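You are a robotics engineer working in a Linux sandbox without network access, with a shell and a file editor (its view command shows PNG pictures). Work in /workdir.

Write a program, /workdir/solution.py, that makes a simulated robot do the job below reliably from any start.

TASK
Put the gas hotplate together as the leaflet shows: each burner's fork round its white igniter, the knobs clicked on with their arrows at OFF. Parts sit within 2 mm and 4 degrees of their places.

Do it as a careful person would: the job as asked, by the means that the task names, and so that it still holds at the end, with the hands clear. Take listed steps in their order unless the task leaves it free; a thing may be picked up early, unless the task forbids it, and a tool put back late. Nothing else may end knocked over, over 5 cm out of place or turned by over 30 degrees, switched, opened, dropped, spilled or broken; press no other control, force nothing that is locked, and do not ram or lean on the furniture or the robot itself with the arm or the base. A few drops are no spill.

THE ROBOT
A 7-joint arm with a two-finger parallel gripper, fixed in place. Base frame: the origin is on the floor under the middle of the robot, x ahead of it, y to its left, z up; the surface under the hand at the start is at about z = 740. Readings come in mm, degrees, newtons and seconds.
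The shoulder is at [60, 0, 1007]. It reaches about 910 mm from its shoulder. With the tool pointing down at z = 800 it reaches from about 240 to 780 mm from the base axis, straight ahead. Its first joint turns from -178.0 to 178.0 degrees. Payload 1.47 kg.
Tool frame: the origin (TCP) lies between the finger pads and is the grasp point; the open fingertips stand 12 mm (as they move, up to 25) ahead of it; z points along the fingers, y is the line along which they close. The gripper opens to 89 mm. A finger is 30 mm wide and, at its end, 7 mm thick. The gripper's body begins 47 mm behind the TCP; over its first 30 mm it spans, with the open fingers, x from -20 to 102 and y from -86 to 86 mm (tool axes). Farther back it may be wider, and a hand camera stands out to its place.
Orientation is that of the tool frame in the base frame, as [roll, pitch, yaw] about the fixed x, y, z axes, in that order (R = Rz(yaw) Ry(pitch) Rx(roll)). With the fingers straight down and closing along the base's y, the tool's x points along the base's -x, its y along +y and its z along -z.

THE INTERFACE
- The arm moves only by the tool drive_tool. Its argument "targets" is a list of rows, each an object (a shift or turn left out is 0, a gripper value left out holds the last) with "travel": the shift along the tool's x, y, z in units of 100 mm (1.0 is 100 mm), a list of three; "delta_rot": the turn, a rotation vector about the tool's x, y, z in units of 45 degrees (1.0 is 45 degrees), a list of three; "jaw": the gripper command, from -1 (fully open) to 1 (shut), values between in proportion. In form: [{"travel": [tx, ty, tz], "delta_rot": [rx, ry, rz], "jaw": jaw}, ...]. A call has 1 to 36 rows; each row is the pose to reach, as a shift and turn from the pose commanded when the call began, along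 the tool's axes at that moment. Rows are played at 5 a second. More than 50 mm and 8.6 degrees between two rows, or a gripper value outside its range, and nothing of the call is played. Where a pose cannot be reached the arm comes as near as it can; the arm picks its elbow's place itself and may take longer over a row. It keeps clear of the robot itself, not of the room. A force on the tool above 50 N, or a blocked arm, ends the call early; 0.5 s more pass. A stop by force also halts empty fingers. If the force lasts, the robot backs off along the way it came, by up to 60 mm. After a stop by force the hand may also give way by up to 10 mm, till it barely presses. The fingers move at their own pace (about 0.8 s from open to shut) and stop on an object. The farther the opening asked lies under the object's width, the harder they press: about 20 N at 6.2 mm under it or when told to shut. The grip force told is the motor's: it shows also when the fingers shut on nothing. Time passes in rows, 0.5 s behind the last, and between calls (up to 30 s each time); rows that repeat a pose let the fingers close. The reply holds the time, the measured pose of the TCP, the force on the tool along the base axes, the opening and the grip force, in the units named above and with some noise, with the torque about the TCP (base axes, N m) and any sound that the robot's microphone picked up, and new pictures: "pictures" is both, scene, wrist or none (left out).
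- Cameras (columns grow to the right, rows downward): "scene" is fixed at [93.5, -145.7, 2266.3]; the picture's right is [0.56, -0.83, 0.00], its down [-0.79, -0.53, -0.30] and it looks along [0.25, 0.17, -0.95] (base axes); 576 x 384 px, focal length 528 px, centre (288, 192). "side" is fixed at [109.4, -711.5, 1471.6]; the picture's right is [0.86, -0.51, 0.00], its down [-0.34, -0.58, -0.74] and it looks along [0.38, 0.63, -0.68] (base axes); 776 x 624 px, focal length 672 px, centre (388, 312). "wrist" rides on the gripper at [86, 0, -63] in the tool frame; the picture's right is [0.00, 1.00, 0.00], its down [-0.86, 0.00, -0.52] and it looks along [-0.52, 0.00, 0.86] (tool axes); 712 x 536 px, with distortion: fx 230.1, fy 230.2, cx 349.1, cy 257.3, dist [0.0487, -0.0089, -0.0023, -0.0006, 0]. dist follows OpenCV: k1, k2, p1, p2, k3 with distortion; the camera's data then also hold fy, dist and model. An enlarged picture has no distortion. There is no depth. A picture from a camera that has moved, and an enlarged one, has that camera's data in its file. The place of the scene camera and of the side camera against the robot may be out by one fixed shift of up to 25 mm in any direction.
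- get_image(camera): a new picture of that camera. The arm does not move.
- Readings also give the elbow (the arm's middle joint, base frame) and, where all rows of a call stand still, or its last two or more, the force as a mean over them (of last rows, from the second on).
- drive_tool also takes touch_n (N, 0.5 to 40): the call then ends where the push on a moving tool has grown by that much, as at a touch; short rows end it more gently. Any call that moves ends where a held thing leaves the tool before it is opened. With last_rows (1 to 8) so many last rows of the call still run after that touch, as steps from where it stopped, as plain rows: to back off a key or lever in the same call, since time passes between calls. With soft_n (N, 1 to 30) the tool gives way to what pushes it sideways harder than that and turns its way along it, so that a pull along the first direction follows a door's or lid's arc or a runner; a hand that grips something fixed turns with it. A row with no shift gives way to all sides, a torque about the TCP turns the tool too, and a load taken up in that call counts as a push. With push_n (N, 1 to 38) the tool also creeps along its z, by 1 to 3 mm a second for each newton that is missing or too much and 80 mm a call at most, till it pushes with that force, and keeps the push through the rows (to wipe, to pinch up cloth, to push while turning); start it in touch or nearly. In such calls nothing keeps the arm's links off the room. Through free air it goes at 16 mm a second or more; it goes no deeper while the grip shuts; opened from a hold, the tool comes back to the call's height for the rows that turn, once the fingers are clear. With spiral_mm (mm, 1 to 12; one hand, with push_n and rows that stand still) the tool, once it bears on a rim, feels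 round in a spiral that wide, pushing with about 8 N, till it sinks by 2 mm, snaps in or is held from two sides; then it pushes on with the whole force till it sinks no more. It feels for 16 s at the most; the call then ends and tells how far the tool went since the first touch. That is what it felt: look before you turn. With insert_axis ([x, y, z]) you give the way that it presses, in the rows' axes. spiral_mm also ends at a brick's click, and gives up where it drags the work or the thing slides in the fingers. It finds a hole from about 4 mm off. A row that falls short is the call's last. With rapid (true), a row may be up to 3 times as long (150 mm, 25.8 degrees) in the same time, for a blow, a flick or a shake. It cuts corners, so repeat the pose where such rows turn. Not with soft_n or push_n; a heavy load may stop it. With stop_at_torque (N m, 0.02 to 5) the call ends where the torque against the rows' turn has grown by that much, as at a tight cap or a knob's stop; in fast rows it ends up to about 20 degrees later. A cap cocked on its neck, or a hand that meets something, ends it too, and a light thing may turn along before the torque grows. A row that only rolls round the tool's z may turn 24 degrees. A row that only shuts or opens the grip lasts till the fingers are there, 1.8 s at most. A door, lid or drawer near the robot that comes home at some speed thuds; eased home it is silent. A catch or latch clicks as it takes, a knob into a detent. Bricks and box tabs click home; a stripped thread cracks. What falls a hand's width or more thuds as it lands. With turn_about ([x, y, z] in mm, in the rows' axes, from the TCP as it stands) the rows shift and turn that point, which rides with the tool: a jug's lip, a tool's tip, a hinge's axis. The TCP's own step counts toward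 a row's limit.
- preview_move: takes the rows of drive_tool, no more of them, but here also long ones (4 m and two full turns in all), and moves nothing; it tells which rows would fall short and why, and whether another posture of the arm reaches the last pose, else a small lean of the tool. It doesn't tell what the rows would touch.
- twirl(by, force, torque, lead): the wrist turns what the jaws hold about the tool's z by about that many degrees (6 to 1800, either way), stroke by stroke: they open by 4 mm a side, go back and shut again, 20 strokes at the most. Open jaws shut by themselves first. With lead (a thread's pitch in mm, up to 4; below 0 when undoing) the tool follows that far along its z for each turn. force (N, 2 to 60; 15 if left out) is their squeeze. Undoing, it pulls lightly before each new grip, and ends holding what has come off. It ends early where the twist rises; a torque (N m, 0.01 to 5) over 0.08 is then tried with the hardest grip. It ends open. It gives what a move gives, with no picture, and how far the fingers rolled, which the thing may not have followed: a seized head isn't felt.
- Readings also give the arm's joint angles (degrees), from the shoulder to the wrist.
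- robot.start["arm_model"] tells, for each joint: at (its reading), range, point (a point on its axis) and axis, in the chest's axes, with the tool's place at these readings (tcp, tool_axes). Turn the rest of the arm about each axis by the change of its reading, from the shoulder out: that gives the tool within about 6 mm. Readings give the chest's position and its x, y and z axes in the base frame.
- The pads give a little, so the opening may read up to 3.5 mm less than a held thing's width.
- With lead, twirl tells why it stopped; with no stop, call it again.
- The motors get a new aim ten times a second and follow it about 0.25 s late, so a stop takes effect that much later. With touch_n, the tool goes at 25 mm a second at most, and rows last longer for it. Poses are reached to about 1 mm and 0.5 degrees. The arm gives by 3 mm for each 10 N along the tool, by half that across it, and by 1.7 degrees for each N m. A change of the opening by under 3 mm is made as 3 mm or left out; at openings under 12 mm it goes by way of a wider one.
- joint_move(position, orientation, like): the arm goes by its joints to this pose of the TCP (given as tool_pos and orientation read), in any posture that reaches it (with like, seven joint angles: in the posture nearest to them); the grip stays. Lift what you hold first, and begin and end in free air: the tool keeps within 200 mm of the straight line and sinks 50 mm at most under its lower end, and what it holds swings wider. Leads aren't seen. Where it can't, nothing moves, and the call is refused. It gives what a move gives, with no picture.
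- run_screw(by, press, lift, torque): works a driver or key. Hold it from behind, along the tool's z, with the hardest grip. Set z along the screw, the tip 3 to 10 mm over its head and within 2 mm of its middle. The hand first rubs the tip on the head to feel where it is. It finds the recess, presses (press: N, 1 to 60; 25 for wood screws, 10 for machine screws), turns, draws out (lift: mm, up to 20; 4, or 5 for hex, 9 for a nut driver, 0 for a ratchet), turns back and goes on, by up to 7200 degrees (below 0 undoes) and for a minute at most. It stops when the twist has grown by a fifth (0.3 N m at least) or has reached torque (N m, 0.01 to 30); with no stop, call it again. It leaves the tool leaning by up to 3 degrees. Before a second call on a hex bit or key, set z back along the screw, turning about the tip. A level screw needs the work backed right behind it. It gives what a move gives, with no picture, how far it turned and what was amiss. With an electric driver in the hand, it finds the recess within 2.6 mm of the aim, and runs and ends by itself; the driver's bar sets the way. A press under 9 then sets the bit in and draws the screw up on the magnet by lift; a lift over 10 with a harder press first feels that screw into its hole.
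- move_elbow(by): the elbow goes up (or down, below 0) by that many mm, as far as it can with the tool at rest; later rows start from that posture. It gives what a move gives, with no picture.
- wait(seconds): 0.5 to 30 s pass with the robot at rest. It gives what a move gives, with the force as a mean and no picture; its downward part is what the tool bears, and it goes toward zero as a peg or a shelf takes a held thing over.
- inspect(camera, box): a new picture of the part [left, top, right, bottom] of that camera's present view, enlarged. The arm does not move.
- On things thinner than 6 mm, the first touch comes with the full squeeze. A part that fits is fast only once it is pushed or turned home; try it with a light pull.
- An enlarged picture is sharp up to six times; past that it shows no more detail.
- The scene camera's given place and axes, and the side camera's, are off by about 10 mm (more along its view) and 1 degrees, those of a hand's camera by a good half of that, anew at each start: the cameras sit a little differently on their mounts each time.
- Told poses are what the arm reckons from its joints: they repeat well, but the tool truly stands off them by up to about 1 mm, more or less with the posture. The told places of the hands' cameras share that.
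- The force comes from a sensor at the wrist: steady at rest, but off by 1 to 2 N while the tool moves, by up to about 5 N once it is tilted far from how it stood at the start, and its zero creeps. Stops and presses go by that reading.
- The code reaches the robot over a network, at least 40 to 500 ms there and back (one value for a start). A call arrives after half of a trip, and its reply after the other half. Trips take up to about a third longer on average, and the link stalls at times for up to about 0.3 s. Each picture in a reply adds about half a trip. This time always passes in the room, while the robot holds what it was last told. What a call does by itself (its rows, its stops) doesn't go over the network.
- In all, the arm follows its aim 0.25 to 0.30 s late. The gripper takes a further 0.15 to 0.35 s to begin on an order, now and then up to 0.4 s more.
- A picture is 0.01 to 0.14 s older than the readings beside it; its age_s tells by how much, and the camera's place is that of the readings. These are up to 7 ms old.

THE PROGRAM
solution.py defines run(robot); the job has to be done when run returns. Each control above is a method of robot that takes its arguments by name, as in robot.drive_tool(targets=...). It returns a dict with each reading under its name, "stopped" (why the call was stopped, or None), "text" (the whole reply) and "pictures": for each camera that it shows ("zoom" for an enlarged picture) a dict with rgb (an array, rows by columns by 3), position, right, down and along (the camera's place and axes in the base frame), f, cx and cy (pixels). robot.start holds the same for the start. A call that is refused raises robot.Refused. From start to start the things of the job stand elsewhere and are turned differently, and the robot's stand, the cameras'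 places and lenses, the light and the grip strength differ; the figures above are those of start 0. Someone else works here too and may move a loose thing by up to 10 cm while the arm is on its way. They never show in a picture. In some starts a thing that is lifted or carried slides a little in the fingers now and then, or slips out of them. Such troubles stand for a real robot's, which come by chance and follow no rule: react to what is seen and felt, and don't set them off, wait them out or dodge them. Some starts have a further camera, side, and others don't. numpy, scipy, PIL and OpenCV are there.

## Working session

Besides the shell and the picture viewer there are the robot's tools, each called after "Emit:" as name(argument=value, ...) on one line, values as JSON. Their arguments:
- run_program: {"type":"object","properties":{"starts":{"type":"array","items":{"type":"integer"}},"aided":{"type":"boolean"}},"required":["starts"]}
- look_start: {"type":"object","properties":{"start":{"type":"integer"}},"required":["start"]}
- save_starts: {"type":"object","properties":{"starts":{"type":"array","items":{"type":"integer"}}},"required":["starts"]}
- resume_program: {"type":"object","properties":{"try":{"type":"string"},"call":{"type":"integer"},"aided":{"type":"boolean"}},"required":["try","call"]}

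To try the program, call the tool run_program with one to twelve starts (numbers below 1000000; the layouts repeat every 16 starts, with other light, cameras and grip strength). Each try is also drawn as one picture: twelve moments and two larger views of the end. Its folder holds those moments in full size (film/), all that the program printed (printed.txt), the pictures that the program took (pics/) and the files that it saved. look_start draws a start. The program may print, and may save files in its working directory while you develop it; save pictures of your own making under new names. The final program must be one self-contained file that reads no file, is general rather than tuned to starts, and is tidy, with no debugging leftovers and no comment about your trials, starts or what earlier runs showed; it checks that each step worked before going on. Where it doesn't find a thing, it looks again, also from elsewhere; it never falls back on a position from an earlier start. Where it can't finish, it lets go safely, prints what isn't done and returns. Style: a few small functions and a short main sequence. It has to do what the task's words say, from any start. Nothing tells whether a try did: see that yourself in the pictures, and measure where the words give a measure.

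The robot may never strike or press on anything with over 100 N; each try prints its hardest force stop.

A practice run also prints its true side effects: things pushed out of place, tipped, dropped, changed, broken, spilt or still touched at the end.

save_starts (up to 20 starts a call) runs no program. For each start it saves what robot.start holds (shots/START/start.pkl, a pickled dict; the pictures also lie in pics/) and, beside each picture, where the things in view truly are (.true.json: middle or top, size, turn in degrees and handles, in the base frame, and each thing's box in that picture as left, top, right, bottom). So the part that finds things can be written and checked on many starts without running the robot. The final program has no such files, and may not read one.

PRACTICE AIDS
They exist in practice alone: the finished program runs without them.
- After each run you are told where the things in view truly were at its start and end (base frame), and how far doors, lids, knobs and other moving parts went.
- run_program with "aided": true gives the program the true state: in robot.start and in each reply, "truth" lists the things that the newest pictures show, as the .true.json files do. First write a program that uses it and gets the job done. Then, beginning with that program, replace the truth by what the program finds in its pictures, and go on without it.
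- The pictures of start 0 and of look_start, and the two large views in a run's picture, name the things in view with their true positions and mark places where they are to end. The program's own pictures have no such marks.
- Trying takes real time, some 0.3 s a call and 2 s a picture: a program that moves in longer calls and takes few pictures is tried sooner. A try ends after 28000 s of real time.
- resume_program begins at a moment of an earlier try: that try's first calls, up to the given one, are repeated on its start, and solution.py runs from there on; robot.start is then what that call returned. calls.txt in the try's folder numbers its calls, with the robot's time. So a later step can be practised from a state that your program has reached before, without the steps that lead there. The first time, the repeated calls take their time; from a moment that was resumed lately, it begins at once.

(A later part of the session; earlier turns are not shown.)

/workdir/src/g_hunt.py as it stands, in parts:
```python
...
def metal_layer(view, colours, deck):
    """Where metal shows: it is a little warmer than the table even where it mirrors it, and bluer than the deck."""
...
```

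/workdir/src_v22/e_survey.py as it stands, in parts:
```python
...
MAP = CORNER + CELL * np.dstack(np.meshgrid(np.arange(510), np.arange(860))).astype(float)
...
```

```bash
cd /workdir; cat src/g_find.py src/g_hunt.py
```

```text
# ---------------------------------------------------------------- looking

SURE = 1.1      # one picture is proof enough that a part is seated, if it shows it this near its seat


def look_over_table(job, offset):
    side = np.sign(bearing(job.arm.pose)) or 1
    views = []
    for angle in np.radians(np.array([50, 25, 0, -25, -50]) * side + offset):
        travel(job, hand_pose(SHOULDER + (420 * np.cos(angle), 420 * np.sin(angle), 55), 0, 35), WIDEST)
        views.append(job.eye.look())
    return views


def look_at(job, spot, points, distance, rolls):
    """Pictures of some points from above a spot, one for each roll of the hand."""
    tilts, farther = np.reshape(np.meshgrid(TILTS, (0, 60, 120, 200)), (2, -1))
    poses = np.array([[hand_pose(spot, 0, tilt) @ spin(roll) @ frame(-25, 0, -distance - more) for roll in rolls]
                      for tilt, more in zip(tilts, farther)])
    views = []
    for pose in poses[np.argmin(strain(poses).max(axis=1) + 0.5 * tilts + farther)]:
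        travel(job, pose, WIDEST)
        views.append(job.eye.look(points))
    return views


def square(spot, reach):
    return spot + reach * np.array([(x, y, 0) for x in (-1, 1) for y in (-1, 1)])


def look_round(job, spot, reach, distance):
    """Pictures from three sides of all that lies within reach of a spot."""
    return look_at(job, spot, square(spot, reach), distance, [-65, 0, 65] if wrist_roll(job.arm.aim) < 0 else [65, 0, -65])


def measure_hotplate(job, views):
    """Finds the hotplate and calibrates the hand camera on it."""
    base = find_hotplate(views, TABLE + DECK)
    middle, views = apply(base, [np.r_[np.add(LARGE, SMALL) / 2, 0]])[0], []
    for roll, tilt, height in ((0, 32, 160), (-110, 0, 140), (-55, -20, 150), (0, 0, 130), (55, -20, 150), (110, 20, 150)):
        travel(job, hand_pose(middle + height * UP, roll, tilt))
        views.append(job.eye.look(extent(PLATE_EDGES, base, 15)))
    base, quality = calibrate(job.eye, views, base)
    if quality < 0.7:
        raise Trouble("the hotplate could not be measured")
    job.base, job.floor = base, base[2, 3] - DECK


def check_hotplate(job):
    """Measures the hotplate again by its sockets and stems. If it has been shifted, so has all that sits on it."""
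    fittings, views = apply(job.base, np.insert(SOCKETS + STEMS, 2, 0, axis=1)), []
    for (at, _), roll in zip(PLATES, (-60, 60)):
        spot = apply(job.base, [(at[0], -40, 0)])[0]
        travel(job, hand_pose(spot + 170 * UP, roll), WIDEST)
        views += [job.eye.look(square(fitting, 30)) for fitting in fittings if norm(fitting - spot) < 175]
    middle = frame(*np.mean(SOCKETS + STEMS, axis=0))
    base, quality = max((fit(FITTING_EDGES, views, job.base, (size, size, 0, 0, 0, size / 4), middle) for size in (2, 9)),
                        key=lambda found: found[1])
    if quality > 0.3 and norm(apply(base @ inv(job.base), fittings) - fittings, axis=1).max() > 0.9:
        for part in job.parts:
            if part.done:
                part.pose = base @ inv(job.base) @ part.pose
        job.base = base


def find_parts(job, views):
    """Notes where the loose parts lie on the table, largest first."""
    job.table, job.leaflet = table_and_leaflet(views, job.base)
    free = job.table.copy()
    for part in sorted(job.parts, key=lambda part: -part.radii[1]):
        part.pose = find_part(part, views, job.floor, free)
        part.lost = part.pose is None
        if not part.lost and part.period != 90:
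            cv2.circle(free, cells(part.pose[:3, 3]), int(part.radii[1] + 6) // CELL, 0, -1)


def best_fit(part, views, guesses, spreads, pivot=np.eye(4), least=0.33):
    """The pose that the pictures confirm best, of those near the guesses. Earlier spreads are preferred."""
    fits = [(*fit(part.shape, views, guess, spread, pivot), rank) for guess in guesses for rank, spread in enumerate(spreads)]
    pose, quality, _ = max(fits, key=lambda found: found[1] - 0.04 * found[2])
    if quality < least:
        raise Trouble(f"the {part.name} is not where it should be")
    return pose


def levelled(part, pose):
    """A pose turned about the part's middle till it is level, top up or top down."""
    level = spin(heading(pose)) @ frame(0, 0, 0, 0, 180 * (lean(pose) > 90))
    return frame(*(pose @ part.middle)[:3, 3]) @ level @ inv(part.middle)


def grounded(job, part, pose, reach):
    """A pose brought on to the table or the hotplate's top, if it is within reach of one."""
    height = apply(pose, part.points)[:, 2].min() - job.floor
    gap = min(height, height - DECK, key=abs)
    return raised(pose, -gap) if abs(gap) < reach or height < 0 else pose


def settled(job, part, pose):
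    """A measured pose brought to rest: no deeper than the part's seat, or level and on the ground where it is nearly so."""
    if job.is_at_seat(part, pose):
        sunk = (job.seat(part) - pose)[2, 3]
        return raised(pose, sunk) if 0 < sunk < 4 else pose
    level = levelled(part, pose)
    points = apply(level, part.points)
    is_level = abs(points - apply(pose, part.points)).max() < 2.5 or points[:, 2].min() < job.floor
    return grounded(job, part, level if is_level else pose, 4)


def measure(job, part, *spreads):
    """Takes a picture of a part that lies about where it is thought to, and notes its true pose."""
    view = job.eye.look(extent(part.shape, part.pose, 16))
    part.pose = best_fit(part, [view], [part.pose], spreads)


def measure_turn(job, part):
    """Looks at a part from above to see how it is turned."""
    views = look_at(job, part.pose[:3, 3], extent(part.shape, part.pose, 26), 125, [0])
    part.pose = best_fit(part, views, [part.pose @ spin(turn) for turn in range(0, 360, 24)], [(4, 4, 0.3, 0, 0, 10)])


def measure_seated(job, part, view):
    """Notes the true pose of a part that should be on its seat. In doubt, it is looked at from three sides."""
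    guess, turn = part.pose, 2 * bool(part.period)
    spreads = (1.5, 1.5, 1.5, 2, 2, turn), (4, 4, 2.5, 6, 6, 2 * turn)
    with suppress(Trouble):
        part.pose = settled(job, part, best_fit(part, [view], [guess], spreads, least=0.42))
        if job.is_within(part, SURE, 2):
            return
    views = look_round(job, (guess @ part.middle)[:3, 3], part.radii[1] + 10, 130)
    part.pose = settled(job, part, best_fit(part, views, [guess], spreads))


def measure_load(job):
    """Notes how the part sits in the fingers; it may have slid or swung in them."""
    part = job.load
    view = job.eye.look(extent(part.shape, job.arm.pose @ job.held, 14))
    turn = 2 if part.period else 0.5
    spreads = (2, 0.7, 1.5, 2, 4, turn), (3, 0.7, 5, 6, 6, turn), (3, 0.7, 3, 2, 16, turn)
    swings = (0, -44, -22, 22, 44) if part.period == 90 else (0,)
    guesses = [view.tool @ job.held @ pinch(job) @ frame(0, 0, 0, 0, swing) @ inv(pinch(job)) for swing in swings]
    job.held = inv(view.tool) @ best_fit(part, [view], guesses, spreads, pinch(job))


def pinch(job):
    """Where the load turns between the pads, as a pose in its frame. A grate turns about the end of the bar held."""
    pose = inv(job.held) @ frame(0, 0, tip_depth(job.arm.width) - 8)
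    if job.load.period == 90:
        pose[:3, 3] = *34 * np.round(unit(pose[:2, 3])), 62
    return pose


# ---------------------------------------------------------------- hunting for a part that may lie anyhow

def metal_layer(view, colours, deck):
    """Where metal shows: it is a little warmer than the table even where it mirrors it, and bluer than the deck."""
    red, green, blue = np.moveaxis(colours, -1, 0)
    warmth = cv2.GaussianBlur((red - blue) / (red + blue + 0.1), (0, 0), 1.3)
    table = np.float32((warmth < 0.08) & (green > 0.4))
    excess = warmth - cv2.blur(warmth * table, (201, 201)) / (cv2.blur(table, (201, 201)) + 0.02)
    mirroring = ramp(excess, 0.01, 0.04) * ramp(warmth, 0.16, 0.11) * ramp(green, 0.4, 0.55)
    layer, seen = np.maximum(tints(colours)["white"], 0.6 * mirroring), view.shows(deck)
    if seen.sum() > 50:
        blueness = (blue - green) / (blue + green + 0.1)
        layer *= ramp(blueness - np.percentile(view.sample(blueness, deck)[seen], 40), 0.012, 0.035)
    return layer


def colour_layers(job, part, views):
    """For each picture an image of two layers: where the part's colour shows, and where anything can show.

    The colour counts less on the leaflet and on other things that are known to have it."""
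    deck = np.mgrid[-120:340:3, -194:116:3, 0:1].reshape(3, -1).T
    deck, depth = apply(job.base, deck), deck_depth(deck[:, :2])
    leaflet = np.insert(MAP[::2, ::2][job.leaflet[::2, ::2] > 30], 2, job.floor, axis=1)
    known = [deck[depth < (-1 if part.colour == "black" else -99)]]
    known += [apply(other.pose, other.points) for other in job.parts
              if other.colour == part.colour and other is not part and not other.lost]
    layers = []
    for view in views:
        colours = cv2.GaussianBlur(view.rgb, (0, 0), 0.7) / np.float32(view.table_colour)
        layer = metal_layer(view, colours, deck[None, depth > 10][:, ::9]) if part.colour == "white" else tints(colours)[part.colour]
        layer = layer * (1 - 0.6 * view.covered(np.vstack(known))) * (1 - 0.8 * view.covered(leaflet))
        layers.append(np.float32(np.dstack([layer, np.ones_like(layer)]) * view.unhidden()[..., None]))
    return layers


def likeness(part, poses, views, layers, scale):
    """For each pose, how well the part's colour fills its outline in the pictures, and ends there all round."""
    random = np.random.default_rng(0)
    outline = random.permutation(part.shape[part.shape[:, 5, 1] == BOTH])[:48]
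    outline = outline[np.argsort(np.arctan2(outline[:, 0, 0], outline[:, 0, 1]))]
    face = apply(poses, random.permutation(part.face_points)[:32])
    total = 0
    for view, layer in zip(views, layers):
        rays = poses[:, :3, 3] - view.camera[:3, 3]
        pixel = np.median(norm(rays, axis=1)) / view.focal
        half = max(scale, 1.3 * pixel)
        layer = cv2.GaussianBlur(layer, (0, 0), 0.5 * half / pixel)
        points, across, _ = view.edges(outline, poses)
        fill, inner, outer = (view.sample(layer, at) for at in (face, points - half * across, points + half * across))
        strength = view.contrast(points, across, 0, half)
        edge = strength / (strength + 40)
        rim = np.sqrt(inner[..., 0] * edge) * np.maximum(outer[..., 1] - outer[..., 0], edge * outer[..., 1])
        all_round = np.prod(rim.reshape(len(poses), 6, -1).mean(axis=2) + 0.1, axis=1) ** (1 / 6) - 0.1
        breadth = np.minimum(abs(np.sum(unit(rays) * poses[:, :3, 2], axis=1)) + part.face / part.radii[1] / 2, 1)
        total = total + (np.sqrt(fill[..., 0].mean(axis=1) * breadth) * np.maximum(all_round, 0)) ** 1.5
    return total ** (1 / 1.5)


def resting(part, poses, heights, where):
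    """Near 1 for poses within a map in which a part neither floats nor sticks in other things."""
    column, row = cells((poses @ part.middle)[:, :3, 3]).T
    depth = depth_in(heights, apply(poses, part.points[::len(part.points) // 90]))
    floats, sticks = np.maximum(-depth.max(axis=1) - 4, 0), np.mean(np.clip(depth - 3, 0, 15), axis=1)
    return where[row, column] / (1 + (floats / 12) ** 2 + (sticks / 3) ** 2)


def first_guesses(part, views, layers, heights, where, random):
    """Poses that bring some point of a part to where its colour shows. Most lie about flat, either way up."""
    spots = np.c_[MAP[where], heights[where]][random.integers(np.count_nonzero(where), size=(600, 600))]
    spots[..., 2] += random.uniform(size=(600, 600)) ** 2 * (part.radii[1] * 1.5 + 20)
    seen = np.sum([view.sample(layer, spots) for view, layer in zip(views, layers)], axis=0).reshape(-1, 2)
    odds = np.float64(seen[:, 0] / (seen[:, 1] + 1)) ** 4 + 1e-12
    count = 16000
    spots = random.choice(spots.reshape(-1, 3), count, p=odds / odds.sum())
    tips = random.choice([0, 0, 0, 180, 180], count) + random.normal(size=count) * random.choice([2, 25, 60], count)
    poses = np.tile(np.eye(4), (count, 1, 1))
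    angles = np.c_[random.uniform(0, 360, count), tips, random.uniform(0, 360, count)]
    poses[:, :3, :3] = Rotation.from_euler("zxz", angles, degrees=True).as_matrix()
    poses[:, :3, 3] = spots - apply(poses, random.choice(part.face_points, (count, 1)))[:, 0]
    return poses


def distinct(part, poses, scores, count):
    """The best of these poses, but few that are alike, or that crowd in one place."""
    order = np.argsort(-scores)
    middles = (poses @ part.middle)[:, :2, 3] / np.sqrt(part.radii[1])
    kinds = np.c_[middles / 2, poses[:, :3, 2] * 0.9].round()
    order = order[np.sort(np.unique(kinds[order], axis=0, return_index=True)[1])[:1000]]
    crowd = np.tril(norm(middles[order] - middles[order, None], axis=-1) < 5).sum(axis=1)
    return order[np.argsort(-scores[order] / (crowd + 6))[:count]]


def hunt(job, part, views, where):
    """The likeliest poses of a part within a map, best first, by random trials that close in."""
    layers, heights = colour_layers(job, part, views), job.heights(2, [part])
    poses = first_guesses(part, views, layers, heights, where, job.random)
    for step, count in ((1, 300), (0.8, 200), (0.6, 120), (0.5, 80), (0.4, 50), (0.3, 30), (0.2, 20), (0.12, 20), (0, 20)):
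        size = step * np.sqrt(part.radii[1])
        scores = likeness(part, poses, views, layers, np.clip(size, 1, 4)) * resting(part, poses, heights, where)
        best = distinct(part, poses, scores, count)
        if step == 0:
            return poses[best], scores[best]
        moves = job.random.normal(size=(4000, 6)) * size * np.r_[1, 1, 1, [70 / part.radii[1]] * 3]
        moves[:, 5] *= job.random.choice([1, 8], 4000)
        moves[:len(best)] = 0
        poses = poses[best][np.arange(4000) % len(best)] @ part.middle @ frames(moves) @ inv(part.middle)


def teeth(part, view, pose):
    """How clearly a flame ring's teeth show where they should; 1 if they face away."""
    facing = unit(view.camera[:3, 3] - pose[:3, 3]) @ pose[:3, 2]
    angle, radius = np.radians(np.arange(0, 360, 0.5)), part.radii[1] - 1
    rim = apply(pose, [np.c_[radius * np.cos(angle), radius * np.sin(angle), 0 * angle + part.face - 3 * (1 - facing)]])
    ripple = abs(np.fft.rfft(np.log(view.colours(rim)[0, :, 0] + 20)))[11:60].max() / 360
    return np.clip(ripple / 0.06, 0.3, 3) if facing > -0.5 else 1


def support(part, views, pose):
    """By how much the edges that the pictures confirm outweigh the others. A flame ring's teeth count as well."""
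    _, _, offsets, weights = map(np.concatenate, zip(*[edge_offsets(part.shape, view, pose, 0.8) for view in views]))
    total = np.sum(weights * (abs(offsets) < 0.4) - 0.3)
    return total * np.mean([teeth(part, view, pose) for view in views]) if part.colour == "brass" else total


def identify(job, part, views, where):
    """A part's pose from close pictures, whichever way up and round it lies, and how sure that is."""
    spread = (2.5, 2.5, 2.5, 6, 6, 8 * bool(part.period))
    waist = frame(0, 0, np.mean(part.shape[part.shape[:, 5, 1] == BOTH, :4, 2]))
    flip = waist @ frame(0, 0, 0, 0, 180) @ inv(waist)
    layers, heights = colour_layers(job, part, views), job.heights(2, [part])

    def rated(guesses):
        poses, qualities = map(np.array, zip(*[fit(part.shape, views, guess, spread, part.middle) for guess in guesses]))
        ratings = qualities * np.sqrt(likeness(part, poses, views, layers, 1) * resting(part, poses, heights, where))
        return poses[ratings.argmax()], ratings.max()

    guesses = hunt(job, part, views, where)[0][:4]
    pose, _ = rated([*guesses, *guesses @ flip, guesses[0] if part.pose is None else part.pose])
    turns = range(0, 360, 20) if part.period == 360 else [0]
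    sides = [rated([guess @ spin(turn) for guess in (side, grounded(job, part, levelled(part, side), 7)) for turn in turns])
             for side in (pose, pose @ flip)]
    return max(sides, key=lambda found: support(part, views, found[0]) * (1 + 0.1 * found[0][2, 2]))


def likely_spots(job, part, views, where):
    """Three places at which a part may lie, well apart if there are so many."""
    spots = []
    for spot in (hunt(job, part, views, where)[0] @ part.middle)[:, :3, 3]:
        if all(norm(spot - other) > part.radii[1] / 2 + 25 for other in spots):
            spots.append(spot)
    return (spots * 3)[:3]


def spots_to_search(job, part, where):
    """Places to look at for a lost part: where it was last, round there, then all over the table.

    Each comes with the rating that the best find so far must have to end the search."""
    if part.pose is not None:
        spot = (part.pose @ part.middle)[:3, 3]
        spot[2] += min(depth_in(job.heights(30, [part]), spot) + part.face / 2, 0)
        yield spot, 0.55
        with suppress(Trouble):
            views = look_round(job, np.r_[spot[:2], job.floor + DECK / 2], part.radii[1] + 170, 210)
            yield from zip(likely_spots(job, part, views, where), (0.5, 0.5, 0.45))
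    for enough in (0.38, 0.31, 0.24):
        views = look_over_table(job, job.random.uniform(-12, 12))
        yield from zip(likely_spots(job, part, views, where), (0.5, 0.5, enough))


def find_again(job, part):
    """Looks for a lost part and measures it, however it lies."""
    where = cv2.erode(cv2.fillConvexPoly(job.table.copy(), job.hotplate_cells(), 1), np.ones((5, 5))) > 0
    finds, reach = [(None, 0)], part.radii[1]
    for spot, enough in spots_to_search(job, part, where):
        near = where & (norm(MAP - spot[:2], axis=-1) < reach + 50)
        if near.any():
            with suppress(Trouble):
                finds.append(identify(job, part, look_round(job, spot, reach + 25, 125), near))
        pose, rating = max(finds, key=lambda found: found[1])
        if rating > enough:
            part.pose, part.lost = settled(job, part, pose), False
            return
    part.steps += 10        # so long a search is not worth many repeats
    raise Trouble(f"the {part.name} is not to be seen")
```

```bash
cd /workdir; cat src/h_handle.py src/i_main.py
```

```text
# ---------------------------------------------------------------- handling the parts

PLAY = 10        # the fingers open this much wider than a part
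EMPTY = 0.7      # under this opening they hold nothing


def clash(job, tools, width, leave_out):
    """How much the open hand, at these poses, runs into other things or comes near them."""
    spots = apply(tools, hand_points(width + PLAY))
    return sum(weight * np.clip(depth_in(job.heights(margin, leave_out), spots) + 2, 0, 10).sum(axis=-1)
               for margin, weight in ((4, 1), (12, 0.1)))


def grip_costs(job, part, tools, width, leave_out):
    """How awkward tool poses are for taking or leaving a part. Each mishap adds some chance to the choice."""
    costs = strain(tools) + strain(raised(tools, 70)) + clash(job, tools, width, leave_out) + 0.03 * abs(wrist_roll(tools))
    return costs + job.random.uniform(0, 2 * max(part.steps - 3, 0), costs.shape)


def plan(job, part, start, end, lifted=True):
    """The grip that suits the arm best at both ends of a move, the part's pose at the end, and the cost.

    Knobs, and parts that are held off their middle, are lifted only with the fingers about upright."""
    options = raised(grips(part, lifted), part.gap * job.is_at_seat(part, start))
    stack = [other for other in job.parts if other.done and other.seat[:2] == part.seat[:2]]
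    taking = grip_costs(job, part, start @ options, part.width, [part])
    putting = grip_costs(job, part, end @ options, part.width, stack + [part])
    total = taking[:, None] + putting + 0.7 * TILTS
    if lifted and (any(part.hold[:2]) or part.colour == "red"):
        total += TILTS ** 2 / (2 if part.period == 90 else 6)
    if part.period == 360 or not lifted:
        total[~np.eye(len(taking), dtype=bool)] = np.inf
    first, last, side, tilt = np.unravel_index(total.argmin(), total.shape)
    grip, end_grip = options[[first, last], side, tilt]
    return grip, end @ end_grip @ inv(grip), total.min()


def drawn_back(tool, by):
    """A tool pose moved upward in the plane of the pads."""
    return frame(*by * unit(UP - tool[:3, 1] * tool[2, 1])) @ tool


def pick_up(job, part, grip, width):
    arm, turn = job.arm, 3 * bool(part.period)
    travel(job, drawn_back(part.pose @ grip, 60), width + PLAY)
    measure(job, part, (3, 3, 0.5, 0, 0, turn), (12, 12, 0.5, 0, 0, 3 * turn))
    tool = part.pose @ grip
    if not (arm.go(drawn_back(tool, 24), step=20) and arm.go(tool, step=3, touch_n=5)):
        if norm((arm.pose - tool)[:3, 3]) > 2.5:
            raise Trouble(f"the fingers met something on their way to the {part.name}")
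        arm.go(raised(arm.aim, 1.5))
    arm.set_fingers(0)
    if not max(width - 4.5, EMPTY) < arm.width < width + 4:
        raise Trouble(f"the fingers did not close on the {part.name}")
    job.load, job.held, arm.heard = part, inv(arm.pose) @ part.pose, ""


def lift_clear(job):
    """Lifts a wide load, watching how it sags, until all of it hangs free."""
    heights = job.heights(6, [job.load])
    for _ in range(4):
        job.arm.insist(job.arm.go(raised(job.arm.aim, 45), step=10))
        measure_load(job)
        if depth_in(heights, apply(job.arm.pose @ job.held, job.load.points)).max() < -8:
            return


def let_go(job):
    """Opens the fingers and draws them clear: upward, or backward from a part that will topple towards them."""
    arm = job.arm
    opening, clear = max(arm.width + (job.load.release if job.load else 7), 14), drawn_back(arm.aim, 60)
    if job.load:
        job.load.pose = arm.pose @ job.held
        if lean(job.load.pose) > 30 and arm.width > EMPTY and job.load.period != 90:
            opening, clear = arm.width + 20, arm.aim @ frame(0, 0, -80)
    job.load = None
    arm.set_fingers(opening)
    arm.follow(between(arm.aim, clear, 12) + [clear] * 2)


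def headroom(job, tools):
    """By how much the hand, drawn back or not, and the forearm, which lies low behind a level hand, clear all things."""
    hand = hand_points(WIDEST)
    hand = depth_in(job.heights(20, [job.load]), apply(tools, np.vstack([hand, hand[-125:] - 80 * UP])))
    forearm = SHOULDER + wrist_of(tools)[:, None] * np.linspace(1, 0.5, 6)[:, None] - 60 * UP
    return -np.hstack([hand, depth_in(job.heights(110, [job.load]), forearm)]).max(axis=1)


def free_place(job):
    """The tool's pose for leaving the load on a free spot of the table, as nearly upright as the hand allows."""
    part, count = job.load, 6000
    room = cv2.distanceTransform(np.uint8(job.table & (job.heights(0, [part]) < job.floor + 1)), cv2.DIST_L2, 3) * CELL
    odds = np.minimum(np.float64(room), part.radii[1] + 50).ravel() ** 4
    spots = job.random.choice(len(odds), count, p=odds / odds.sum())
    middles = np.insert(MAP.reshape(-1, 2)[spots], 2, job.floor, axis=1)
    rolls, tilts = job.random.uniform((-130, -20), (130, 85), (count, 2)).T
    tools = np.array(list(map(hand_pose, middles, rolls, tilts)))
    tools[:, :3, 3] += middles - (tools @ job.held @ part.middle)[:, :3, 3]
    load = apply(tools @ job.held, part.points[::5])
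    lifts = np.maximum(depth_in(job.heights(6, [part]), load).max(axis=1), 2 - headroom(job, tools))
    tools[:, 2, 3] += lifts
    drops = load[..., 2].min(axis=1) + lifts - job.floor
    cramp = np.maximum(part.radii[1] + 70 - room.ravel()[spots], 0)
    leans = lean(tools @ job.held)
    costs = leans + 3 * np.maximum(leans - 68, 0) + drops + cramp / 2
    return tools[np.argmin(costs + strain(tools) + strain(raised(tools, 120)))]


def put_down(job):
    """Puts what is still in the fingers on the table, and lets go."""
    arm = job.arm
    if job.load and arm.width > EMPTY:
        way = 200
        with suppress(Trouble):
            travel(job, raised(free_place(job), 100))
            arm.raise_elbow()
            arm.touches(raised(arm.aim, CLEARANCE - 100), step=5, touch_n=12)
            way = CLEARANCE + 2
        if arm.width > EMPTY:
            arm.go(raised(arm.aim, -way), step=3, touch_n=4)
    let_go(job)


def turning_grip(job, part):
    """The grip on a part's waist from which the hand can best turn it upright."""
    width, tilts = part.waist[3], np.radians(range(-20, 66, 5))
    choices = []
    for aside, bite in ((-8, 2), (0, 3), (8, 2), (-7, 5), (0, 6), (7, 5), (0, 9)):
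        options = waist_grips(part, aside, bite)
        lowest = apply(part.pose @ options, hand_points(width + PLAY))[..., 2].min(axis=1)
        options = options[(lean(part.pose @ options) > 120) & (lowest > job.floor + 0.5)]
        inside = apply(inv(options), part.points)
        fouling = sum(np.all((inside > low) & (inside < high), axis=-1).sum(axis=1) for low, high in hand_boxes(width + PLAY / 2))
        upright = np.clip(options[:, 2, :3] @ [np.sin(tilts), 0 * tilts, -np.cos(tilts)], -1, 1).max(axis=1)
        costs = grip_costs(job, part, part.pose @ options, width, [part]) + 10 * fouling + np.degrees(np.arccos(upright))
        choices += zip(costs - 2 * bite, options)
    if not choices:
        raise Trouble(f"the {part.name} offers no hold")
    return min(choices, key=lambda choice: choice[0])[1]


def lies_badly(job, part):
    """Whether a part lies so that its usual hold cannot well be taken."""
    return lean(part.pose) > 50 or (part.radii[1] < 60 and clash(job, part.pose @ grips(part), part.width, [part]).min() > 100)


def set_aside(job, part):
    """Takes a part, however it lies, and lays it on the table with its top up, or nearer to that."""
    if lies_badly(job, part):
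        pick_up(job, part, turning_grip(job, part), part.waist[3])
    else:
        pick_up(job, part, plan(job, part, part.pose, job.seat(part))[0], part.width)
    if part.radii[1] > 60:
        lift_clear(job)
    put_down(job)
    part.lost = True


def handy_place(job, part):
    """A place to which the part can slide freely, and from which it is easily taken to its seat."""
    heights, outline = job.heights(14, [part]), part.points * (1, 1, 0)
    shifts = [(0, 0)] + [way * np.array([np.cos(angle), np.sin(angle)]) for way in (40, 80, 120, 160, 200)
                         for angle in np.radians(bearing(part.pose) + 180 + np.array([-40, -20, 0, 20, 40]))]
    places = []
    for shift in shifts:
        swept = apply(np.array([frame(*share * np.array(shift)) for share in np.linspace(0.2, 1, 6)]) @ part.pose, outline)
        if not any(shift) or (depth_in(heights, swept).max() < 4 and job.on_table(swept)):
            places += [frame(*shift) @ part.pose @ spin(turn) for turn in ((0, 90) if part.colour == "red" else (0,))]
    return min(places, key=lambda place: plan(job, part, place, job.seat(part))[2] + 0.1 * norm(place[:2, 3] - part.pose[:2, 3]))


def make_handy(job, part):
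    """Slides a part nearer, or turns it, if the arm cannot well take it to its seat as it lies on the table."""
    if part.pose[2, 3] > job.floor + 4 or lean(part.pose) > 4 or plan(job, part, part.pose, job.seat(part))[2] < 50:
        return
    place = handy_place(job, part)
    if not np.allclose(place, part.pose):
        grip, place, _ = plan(job, part, part.pose, place, lifted=False)
        pick_up(job, part, grip, part.width)
        job.arm.follow(job.arm.path(raised(place, 1) @ inv(job.held), 10))
        let_go(job)
        measure(job, part, (4, 4, 0.5, 0, 0, 4 * bool(part.period)))


def landing(job, place, share=1):
    """The load's pose as it first meets its place: a grate may hang askew, and then lands on its far feet."""
    if job.load.period != 90:
        return place
    pose, side = job.arm.pose @ job.held, np.round(unit(pinch(job)[:2, 3]))
    sag = np.degrees(np.arcsin(pose[2, :2] @ side))
    feet = frame(*-side * (job.load.radii[1] + 1), 4)
    return place @ feet @ frame(0, 0, 0, *share * sag * np.cross([*side, 0], UP)) @ inv(feet)


def swing_level(job, place):
    """Sets a hanging grate's far feet into their sockets, then lowers its near side while it turns in the fingers."""
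    arm, shares = job.arm, np.linspace(1, 0, 16)
    poses = np.array([landing(job, place, share) for share in shares])
    spots = (poses @ pinch(job))[:, :3, 3]
    tool = poses[0] @ inv(job.held)
    arm.go(raised(tool, -2), step=2, touch_n=3)
    slack = np.clip(arm.aim[2, 3] - tool[2, 3], 0, 3)
    tools = np.array([frame(*spot - spots[0] + share * slack * UP) @ tool for spot, share in zip(spots, shares)])
    arm.follow(tools, touch_n=18)
    reached = norm(tools[:, :3, 3] - arm.pose[:3, 3], axis=1).argmin()
    job.held = inv(tools[reached]) @ poses[reached]
    measure_load(job)


def offset_from(job, place):
    """How far the load is beside a place, and how far over it."""
    shift = (inv(place) @ job.arm.pose @ job.held)[:3, 3]
    return norm(shift[:2]), shift[2] - job.load.gap


def lower_on_to(job, place):
    """Lowers the load from over its place, by touch. Tells whether it has come to bear there."""
    arm = job.arm
    if arm.touches(raised(landing(job, place), job.load.entry + 2) @ inv(job.held), step=5, touch_n=8):
        return False
    for _ in range(2):
        if lean(landing(job, place)) > 2.5:
            swing_level(job, place)
    if lean(landing(job, place)) > 5:
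        return False
    if arm.touches(raised(place, -4) @ inv(job.held), step=2, touch_n=4) and offset_from(job, place)[1] > 4:
        arm.play([arm.aim] * 2, push_n=6, spiral_mm=3, insert_axis=(-UP @ arm.aim[:3, :3]).tolist())
    if arm.width < EMPTY:
        raise Trouble(f"the {job.load.name} slipped out")
    return max(offset_from(job, place)) < 4 or "snap" in arm.heard


def carry_to(job, place):
    part, part.clicked = job.load, False
    for attempt in range(3):
        if part.radii[1] > 60 and (attempt == 0 or part.period == 90):
            lift_clear(job)
        travel(job, raised(landing(job, place), part.entry + 16 + 1.3 * swing_room(job)) @ inv(job.held))
        measure_load(job)
        if lower_on_to(job, place):
            return
    raise Trouble(f"the {part.name} does not go on to its seat")


def press_home(job):
    arm = job.arm
    for force in (30, 40):
        arm.go(raised(arm.aim, -24), step=2, touch_n=force)
        job.load.clicked |= "snap" in arm.heard
        if job.load.clicked:
            return
    raise Trouble("the knob does not click on")


# ---------------------------------------------------------------- the job

MOST_STEPS = 25


def is_seated(job, part):
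    """A part is held to less than the allowed 2 mm while it is still easy to better."""
    if part.colour == "red":
        return part.clicked and job.is_within(part, 3, 3)
    grated = any(other.done and other.period == 90 and other.seat[:2] == part.seat[:2] for other in job.parts)
    return job.is_within(part, min(1.15 + 0.15 * part.steps + grated, 2), 3)


def is_covered(job, part):
    return np.mean(depth_in(job.heights(2, [part]), apply(part.pose, part.face_points)) > 2) > 0.3


def review(job):
    """Looks whether the parts that show on the hotplate are still on their seats."""
    for part in sorted(job.parts, key=lambda part: part.seat[1::-1]):
        if part.done and not is_covered(job, part):
            view, = look_at(job, (part.pose @ part.middle)[:3, 3], extent(part.shape, part.pose, 16), 130, [0])
            try:
                measure_seated(job, part, view)
            except Trouble:
                part.lost = True
            part.done = not part.lost and is_seated(job, part)


def in_the_way(job, part):
    """The later parts that have to come off before a part can be brought on to its seat."""
    if part.lost:
        return []
    later = [other for other in job.parts[job.parts.index(part) + 1:] if other.pose is not None]
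    if job.is_within(part, 4, 12) and not is_covered(job, part):
        later = [other for other in later if other.period == 90 and part.radii[1] > 60]
    return [other for other in later if other.pose[2, 3] > job.floor + DECK / 2
            and norm((other.pose - job.seat(part))[:2, 3]) < other.radii[1] + part.radii[1]]


def put_on(job, part):
    """Takes a part to its seat, or shifts it there if it is nearly there; then measures where it has come to rest."""
    nearly = job.is_within(part, 4, 12)
    if not nearly:
        make_handy(job, part)
    grip, place, _ = plan(job, part, part.pose, job.nearest_seat(part) if nearly else job.seat(part), lifted=not nearly)
    pick_up(job, part, grip, part.width)
    if nearly:
        job.arm.go(place @ inv(job.held), step=1, touch_n=8)
    else:
        carry_to(job, place)
    if part.colour == "red":
        press_home(job)
    let_go(job)
    part.pose = place
    measure_seated(job, part, job.eye.look(extent(part.shape, place, 16)))


def advance(job, part, blocks):
    """One step with a part: finding it, taking it out of the way, turning it upright or putting it on."""
    if job.arm.is_twisted() or part.lost:
        untwist(job)
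    if part.period == 360 and part.steps == 1 and not part.lost:
        measure_turn(job, part)
    if part.lost:
        check_hotplate(job)
        find_again(job, part)
        review(job)
    elif blocks or (lies_badly(job, part) and not job.is_within(part, 4, 12)):
        set_aside(job, part)
    else:
        put_on(job, part)
    part.done = not part.lost and is_seated(job, part)


def assemble(job, parts):
    """Works on the first of these parts that is not on its seat, until there is none."""
    while part := next((part for part in parts if not part.done), None):
        blockers = in_the_way(job, part)
        part = [part, *blockers][-1]
        part.steps, part.done = part.steps + 1, False
        if part.steps > MOST_STEPS:
            raise Trouble(f"the {part.name} could not be put on")
        try:
            advance(job, part, bool(blockers))
            if all(part.done for part in parts):
                review(job)
        except Trouble as trouble:
            print(f"Trying again: {trouble}")
            part.lost, part.done = True, False
            put_down(job)


def survey(job):
    for offset in (0, 12, -12):
        with suppress(Trouble):
            views = look_over_table(job, offset)
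            measure_hotplate(job, views)
            return find_parts(job, views)
    raise Trouble("the hotplate was not found")


def run(robot):
    job = Job(robot)
    try:
        survey(job)
        assemble(job, job.parts[:10])       # the burners are checked before the grates cover them
        assemble(job, job.parts)
        print("The hotplate is put together.")
    except Trouble as trouble:
        print(f"Stopped: {trouble}. Not in place:", ", ".join(part.name for part in job.parts if not part.done))
    with suppress(Trouble):
        put_down(job)
```

```bash
cd /workdir; python - <<'E'
import re
p='src/g_hunt.py'
s=open(p).read()
s=s.replace("""    leaflet = np.insert(MAP[::2, ::2][job.leaflet[::2, ::2] > 30], 2, job.floor, axis=1)
""","""    bare, leaflet = deck[None, depth > 10][:, ::9], np.insert(MAP[job.leaflet > 30], 2, job.floor, axis=1)
""")
s=s.replace("""metal_layer(view, colours, deck[None, depth > 10][:, ::9]) if""","""metal_layer(view, colours, bare) if""")
open(p,'w').write(s)
E
./build.sh dbg/log.py; cat t23.py; cat t47.py; awk 'length>130{print FILENAME": "FNR": "length}' src/*.py
```

```text
1615 solution.py
from dev import *
import sys,time
from multiprocessing import Pool
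cv2.setNumThreads(1)
C=pickle.load(open('cases.pkl','rb'))
H={'drip':7,'large burner body':15.6,'small burner body':14.5,'crown':10.5,'flame ring':8.5,'disc':7,'cap':7,'grate':33.8,'knob':13.6}
def cen(p,P): return apply(P,[(0,-6.05*('body' in p.name),[b for a,b in H.items() if a in p.name][0])])[...,0,:]
@functools.lru_cache(2)
def tab(run):
    V=load_run(run); return table_and_leaflet(V[:5],V[-1].base)
def setup(i):
    c=C[i]; V=load_run(c['run']); views=[V[k] for k in c['wide']]; j=fake_job(views[0]); j.table,j.leaflet=tab(c['run']); part=j.parts[views[0].log['index']]
    where=np.uint8(j.table); cv2.fillConvexPoly(where,cells(apply(j.base,np.c_[OUTLINE,np.zeros(4)])),1)
    return c,V,views,j,part,where>0
def one(i):
    c,V,views,j,part,where=setup(i); t0=time.time(); t=c['truth']
    P,s=hunt(j,part,views,where); d=norm(cen(part,P)-t['centre'],axis=1); ok=np.flatnonzero(d<part.radii[1]*.3+8)
    k=ok[0] if len(ok) else -1; wrong=np.flatnonzero(d>part.radii[1]*.3+8)
    return i,k,'%d %s tilt %d rank %d d %.0f lean %.0f s %.2f wrong %.2f  %.0fs'%(i,part.name,t['tilt'],k,d[k],lean(P[k]),s[k],s[wrong[0]] if len(wrong) else 0,time.time()-t0),abs(min(lean(P[k]),180-lean(P[k]))-min(t['tilt'],180-t['tilt'])),d[k]
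if __name__=='__main__':
    ids=[int(a) for a in sys.argv[1:]] or range(len(C))
    with Pool(2) as p:
        R=p.map(one,ids,chunksize=4)
    for i,k,m,dt,d in R:
        if k!=0 or dt>12 or d>7 or len(sys.argv)>1: print(m)
    print('first',sum(r[1]==0 for r in R),'of',len(R))
from t23 import *
C2=pickle.load(open('cases2.pkl','rb'))
base_layers=S.colour_layers
def variant(kind):
    def layers(job,part,views):
        out=base_layers(job,part,views)
        for v,l in zip(views,out):
            if 'B' in kind:
                c=cv2.GaussianBlur(v.rgb,(0,0),1.5)/np.float32(v.table_colour); r,g,b=np.moveaxis(c,-1,0); w=(r-b)/(r+b+.1)
                bare=np.float32((w<.08)&(g>.4)); bg=(cv2.blur(w*bare,(201,201)))/(cv2.blur(bare,(201,201))+.02)
                l[...,0]=np.maximum(l[...,0],.6*ramp(w-bg,.01,.04)*ramp(w,.16,.11)*ramp(g,.4,.55)*l[...,1])
            if 'C' in kind: l[...,0]=np.maximum(l[...,0],.15*l[...,1])
            if 'D' in kind: l[...,0]=np.maximum(l[...,0],.3*l[...,1])
            if 'L' in kind:
                l[...,0]*=1-.8*v.covered(np.insert(MAP[job.leaflet>30][::2],2,job.floor,axis=1))
        return out
    return layers
def one(a):
    i,kind=a; c=C2[i]; V=load_run(c['run']); views=[V[k] for k in c['close']]; j=fake_job(views[0]); j.table,j.leaflet=tab(c['run']); part=j.parts[views[0].log['index']]
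    S.colour_layers=variant(kind)
    where=cv2.erode(cv2.fillConvexPoly(j.table.copy(),j.hotplate_cells(),1),np.ones((5,5)))>0
    t=c['truth']; where&=norm(MAP-(t['centre'][:2] if t else c['spot'][:2]),axis=-1)<part.radii[1]+50
    if not where.any(): return '  -  '
    P,r=S.identify(j,part,views,where)
    if not t: return ' n%.2f'%r
    d=norm(cen(part,P)-t['centre']); good=d<3.5 and abs(lean(P)-t['tilt'])<8
    return (' +%.2f' if good else ' X%.2f')%r
if __name__=='__main__':
    kinds=sys.argv[1].split(','); ids=[int(a) for a in sys.argv[2:]]
    with Pool(2) as p: R=p.map(one,[(i,k) for i in ids for k in kinds],chunksize=len(kinds))
    print(kinds)
    for n,i in enumerate(ids): print('%3d'%i,*R[n*len(kinds):(n+1)*len(kinds)],C2[i]['truth'] and (C2[i]['truth']['name'],C2[i]['truth']['tilt']))
```

```bash
cd /workdir; rm -rf src_v23; cp -r src src_v23; export OMP_NUM_THREADS=1 OPENBLAS_NUM_THREADS=1; (time python t23.py 0 1 2 3 4 18 19 20 21 33 34 35 36 37 38 53 54 55 56 79 82 84) 2>&1 | tail -30
```

```text
0 large drip ring tilt 2 rank 0 d 2 lean 175 s 1.24 wrong 0.31  4s
1 small drip ring tilt 29 rank 0 d 4 lean 145 s 1.08 wrong 0.68  4s
2 large burner body tilt 0 rank 0 d 3 lean 2 s 1.64 wrong 0.43  4s
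3 large burner body tilt 0 rank 0 d 1 lean 5 s 1.15 wrong 0.58  4s
4 small burner body tilt 47 rank 0 d 11 lean 69 s 0.63 wrong 0.50  4s
18 large drip ring tilt 4 rank 0 d 4 lean 5 s 1.17 wrong 0.27  4s
19 small drip ring tilt 4 rank 0 d 1 lean 176 s 1.29 wrong 0.36  4s
20 large burner body tilt 27 rank 0 d 1 lean 29 s 1.16 wrong 0.56  4s
21 small burner body tilt 0 rank 0 d 4 lean 178 s 1.22 wrong 0.61  4s
33 large drip ring tilt 0 rank 0 d 5 lean 3 s 0.79 wrong 0.28  4s
34 large drip ring tilt 0 rank 0 d 5 lean 179 s 0.81 wrong 0.30  4s
35 small drip ring tilt 0 rank 0 d 3 lean 176 s 0.51 wrong 0.37  4s
36 large burner body tilt 0 rank 0 d 2 lean 167 s 1.26 wrong 0.58  4s
37 small burner body tilt 0 rank 0 d 6 lean 8 s 1.44 wrong 0.60  4s
38 small burner body tilt 47 rank 0 d 8 lean 63 s 0.73 wrong 0.69  4s
53 large drip ring tilt 6 rank 0 d 2 lean 175 s 1.54 wrong 0.38  4s
54 small drip ring tilt 5 rank 0 d 2 lean 176 s 1.50 wrong 0.33  4s
55 large burner body tilt 180 rank 0 d 7 lean 1 s 0.71 wrong 0.70  4s
56 small burner body tilt 0 rank 0 d 1 lean 5 s 1.17 wrong 0.60  4s
79 large drip ring tilt 23 rank 0 d 3 lean 23 s 0.41 wrong 0.29  4s
82 small burner body tilt 0 rank 0 d 3 lean 5 s 1.38 wrong 0.50  4s
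84 small burner body tilt 24 rank -1 d 440 lean 33 s 0.46 wrong 0.56  4s
first 21 of 22

real	0m52.424s
user	1m31.423s
sys	0m3.991s
```

```bash
cd /workdir; export OMP_NUM_THREADS=1 OPENBLAS_NUM_THREADS=1; (time python t47.py A 3 6 27 36 59 61 92 52 65 69 67 68) 2>&1 | tail -20; cat dbg/log.py; cat rec.sh
```

```text
['A']
  3  +0.32 ('small burner body', 90)
  6  +0.34 ('small burner body', 90)
 27  +0.54 ('small burner body', 47)
 36  +0.70 ('small burner body', 47)
 59  +0.33 ('small burner body', 47)
 61  +0.37 ('small burner body', 47)
 92  +0.36 ('small burner body', 47)
 52  +0.55 ('large drip ring', 23)
 65  n0.16 None
 69  n0.25 None
 67  n0.25 None
 68  n0.21 None

real	3m59.200s
user	7m24.604s
sys	0m3.477s


import pickle, traceback
np.set_printoptions(precision=1,suppress=True,linewidth=200)
_G=globals(); _L=[]; _T=[]; _J=[None]; _ctx=['']
def _say(*a): _T.append(' '.join(str(x) for x in a))
def _wrap(name,after=None,tag=True):
    if name not in _G: return
    f=_G[name]
    def g(*a,**k):
        old=_ctx[0]
        if tag: _ctx[0]=name
        try: r=f(*a,**k)
        except Trouble as t:
            if not hasattr(t,'said'): t.said=1; _say('!!',name,t)
            raise
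        finally: _ctx[0]=old
        if after: after(r,*a,**k)
        return r
    _G[name]=g
_look=Eye.look
class _Spy:
    def __init__(s,r): s.r=r; s.last={}
    def __getattr__(s,k): return getattr(s.r,k)
    def inspect(s,**k):
        s.last=s.r.inspect(**k); return s.last
def _true(pose,name):
    t=[t for t in _L[-1]['truth'] or [] if t['name']==name]
    if not t: return None,None
    h={'drip':7,'large burner body':15.6,'small burner body':14.5,'crown':10.5,'flame ring':8.5,'disc':7,'cap':7,'grate':33.8,'knob':13.6}
    c=apply(pose,[(0,-6.05*('body' in name),[v for k,v in h.items() if k in name][0])])[0]
    return min(t,key=lambda t:norm(c-t['centre'])),c
def _truth(pose,name):
    t,c=_true(pose,name); tilt=np.degrees(np.arccos(np.clip(pose[2,2],-1,1)))
    if not t: return 'tilt %.0f'%tilt
    return 'ERR %s tilt %.0f/%s'%(c-t['centre'],tilt,t.get('tilt'))+(' yaw %.1f'%wrap(heading(pose)-t['yaw'],90) if any(k in name for k in('body','knob','grate')) else '')
def look(self,points=None):
    v=_look(self,points); v.n=len(_L); j=_J[0]
    _L.append(dict(tag=_ctx[0],jpg=cv2.imencode('.png',v.rgb.astype(np.uint8))[1],focal=v.focal,centre=v.centre,tool=v.tool,width=v.width,told=self.told_mount,mount=self.mount,fits=[],truth=self.robot.last.get('truth'),time=self.robot.last.get('time'),
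       base=j.base if j else None,part=_J[1] if len(_J)>1 else None,table_colour=v.table_colour,parts=[(p.pose,p.done,p.lost) for p in j.parts] if j else None,index=_J[2] if j else None,held=j.held if j else None))
    return v
Eye.look=look
_fit=fit
def fit(shape,views,pose,spread,pivot=np.eye(4)):
    r=_fit(shape,views,pose,spread,pivot); _L[views[-1].n]['fits'].append(dict(views=len(views),prior=pose,pose=r[0],q=r[1],spread=spread,pivot=pivot,n=len(shape))); return r
def _best(pose,name):
    f=min(_L[-1]['fits'],key=lambda f:norm(f['pose']-pose)); _L[-1]['chosen']=f
    return '#%d q%.2f s%g d%s'%(len(_L)-1,f['q'],max(f['spread'][:5]),values_of(inv(f['prior']@f['pivot'])@f['pose']@f['pivot']))+' '+_truth(pose,name)
_play=Arm.play
def play(self,poses,opening=None,**o):
    ok=_play(self,poses,opening,**o); r=self.reply
    extra={k:v for k,v in r.items() if k not in('stopped','text','time','tool_pos','orientation','ft_force','torque','width','gripper_force','joint angles','elbow','chest position','chest axes','pictures','truth')}
    extra={k:v for k,v in extra.items() if not k.startswith(('joints allow','mean','stopped in','stops so'))}
    st=(r['stopped'] or '').replace('stopped in row','@').replace(': the force on the tool changed by as much as was asked',' TOUCH').split('; the commanded')[0]
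    _say('   .',_ctx[0],len(poses),{k:v for k,v in o.items() if k!='insert_axis'} or '',opening,'ok' if ok else 'NO',r['tool_pos'],'e',self.pose[:3,3]-poses[-1][:3,3],'F',r['ft_force'],'w',r['width'],'G',r['gripper_force'],'J',np.round(r['joint angles']).astype(int),st,extra or '','t',r['time'])
    return ok
Arm.play=play
_re=Arm.raise_elbow
def _re2(self):
    e=self.reply['elbow']; _re(self); _say('  elbow',e,self.reply['elbow'],np.round(self.reply['joint angles']),self.reply['stopped'],self.pose[:3,3]-self.aim[:3,3])
Arm.raise_elbow=_re2
_wrap('best_fit',lambda r,p,*a,**k:_say('  fit',_ctx[0],p.name if _ctx[0]=='review' else '',_best(r,p.name),r[:3,3]),False)
_wrap('plan',lambda r,j,p,s,*a,**k:_ctx[0]=='put_on' and _say('  plan tilt %.0f roll %.0f -> %.0f cost %.0f'%(180-lean(r[0]),wrist_roll(s@r[0]),wrist_roll(r[1]@r[0]),r[2]),k or ''),False)
_wrap('handy_place',lambda r,j,p:_say('  handy',r[:2,3]-p.pose[:2,3],'%.0f'%wrap(heading(r)-heading(p.pose))))
_wrap('carry_to',lambda r,j,p,*a:_say('  down',values_of(inv(p)@j.arm.pose@j.held)))
_wrap('put_on',lambda r,j,p:_say('  seated',is_seated(j,p),values_of(inv(j.nearest_seat(p))@p.pose)))
_wrap('untwist',lambda r,j:_say('  untwist',np.round(j.arm.reply['joint angles']),j.arm.reply['stopped']))
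_wrap('identify',lambda r,j,p,*a:_say('  cand #%d'%(len(_L)-1),r[0][:3,3],'r %.2f'%r[1],_truth(r[0],p.name)))
_wrap('find_again',lambda r,j,p:_say('  REFOUND #%d'%(len(_L)-1),p.pose[:3,3],_truth(p.pose,p.name)))
_wrap('measure_hotplate',lambda r,j,*a:_say('base',values_of(j.base),values_of(inv(j.eye.told_mount)@j.eye.mount)))
_wrap('check_hotplate',lambda r,j:_say('  hotplate',values_of(j.base),[('%.2f'%f['q'],values_of(inv(f['prior']@f['pivot'])@f['pose']@f['pivot'])[[0,1,5]]) for f in _L[-1]['fits']]))
_wrap('review',lambda r,j:_say('  REVIEW open:',[p.name for p in j.parts[:max([k for k,p in enumerate(j.parts) if p.steps])+1] if not p.done]))
_wrap('turning_grip',lambda r,j,p:_say('  TURN grip tool lean %.0f roll %.0f'%(180-lean(p.pose@r),wrist_roll(p.pose@r))))
_wrap('free_place',lambda r,j:_say('  ASIDE',r[:3,3],'tool %.0f roll %.0f part lean %.0f drop %.0f'%(180-lean(r),wrist_roll(r),lean(r@j.held),apply(r@j.held,j.load.points)[:,2].min()-j.floor)))
_wrap('find_parts',lambda r,j,*a:_say('found',[None if p.pose is None else p.pose[:2,3].round().astype(int).tolist() for p in j.parts]))
for _n in('travel','pick_up','let_go','press_home','look_over_table','make_handy','measure','measure_turn','measure_load','swing_level','put_down','lift_clear','set_aside'): _wrap(_n)
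_advance=advance
def advance(j,p,b):
    if _J[2:]!=[j.parts.index(p)]: _say('==',p.name)
    _J[:]=[j,p.name,j.parts.index(p)]; return _advance(j,p,b)
_run=run
def run(robot):
    try: _run(_Spy(robot))
    except Exception: print(traceback.format_exc()); _say(traceback.format_exc())
    pickle.dump(_L,open('log.pkl','wb')); open('log.txt','w').write('\n'.join(_T)+'\n')
#!/bin/bash
for d in runs/$1*; do echo "--- $d"; grep -E "^==|DROP|REFOUND|!!|SKIP|seated|TURN|ASIDE|REVIEW|Trace|Error" $d/log.txt | grep -v "on purpose" | grep -v 'REVIEW open: \[\]' | sed -E -e 's/ +/ /g' -e 's/REFOUND (#[0-9]+) \[ ?([0-9-]+)[^ ]* ([0-9-]+)[^ ]* ([0-9]+)[^]]*\] ERR/F\1(\2,\3,\4)/' -e 's/DROP at \[[^]]*\]/D/' -e 's/ASIDE \[[^]]*\]/A/' -e 's/TURN grip tool lean/T/' -e 's/ seated True.*/ OK/' -e 's/ seated False/ BAD/' -e 's/the arm did not get to its goal: //' -e 's/; the commanded.*//' -e 's/SKIPPED.*/SKIP/' -e 's/the (large|small|inner|black|red) [a-z]+( (ring|body|crown|disc|cap|knob))? //' -e 's/stopped in row/@/' -e 's/: the held thing left the tool/ slip/' -e 's/ yaw [0-9.-]+//' -e "s/REVIEW open: /R/" -e "s/'//g" | tr -d '\n' | sed 's/==/\n/g' | grep -vE "^ [a-z ]+ OK$" | cut -c1-${2:-600}; done
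```

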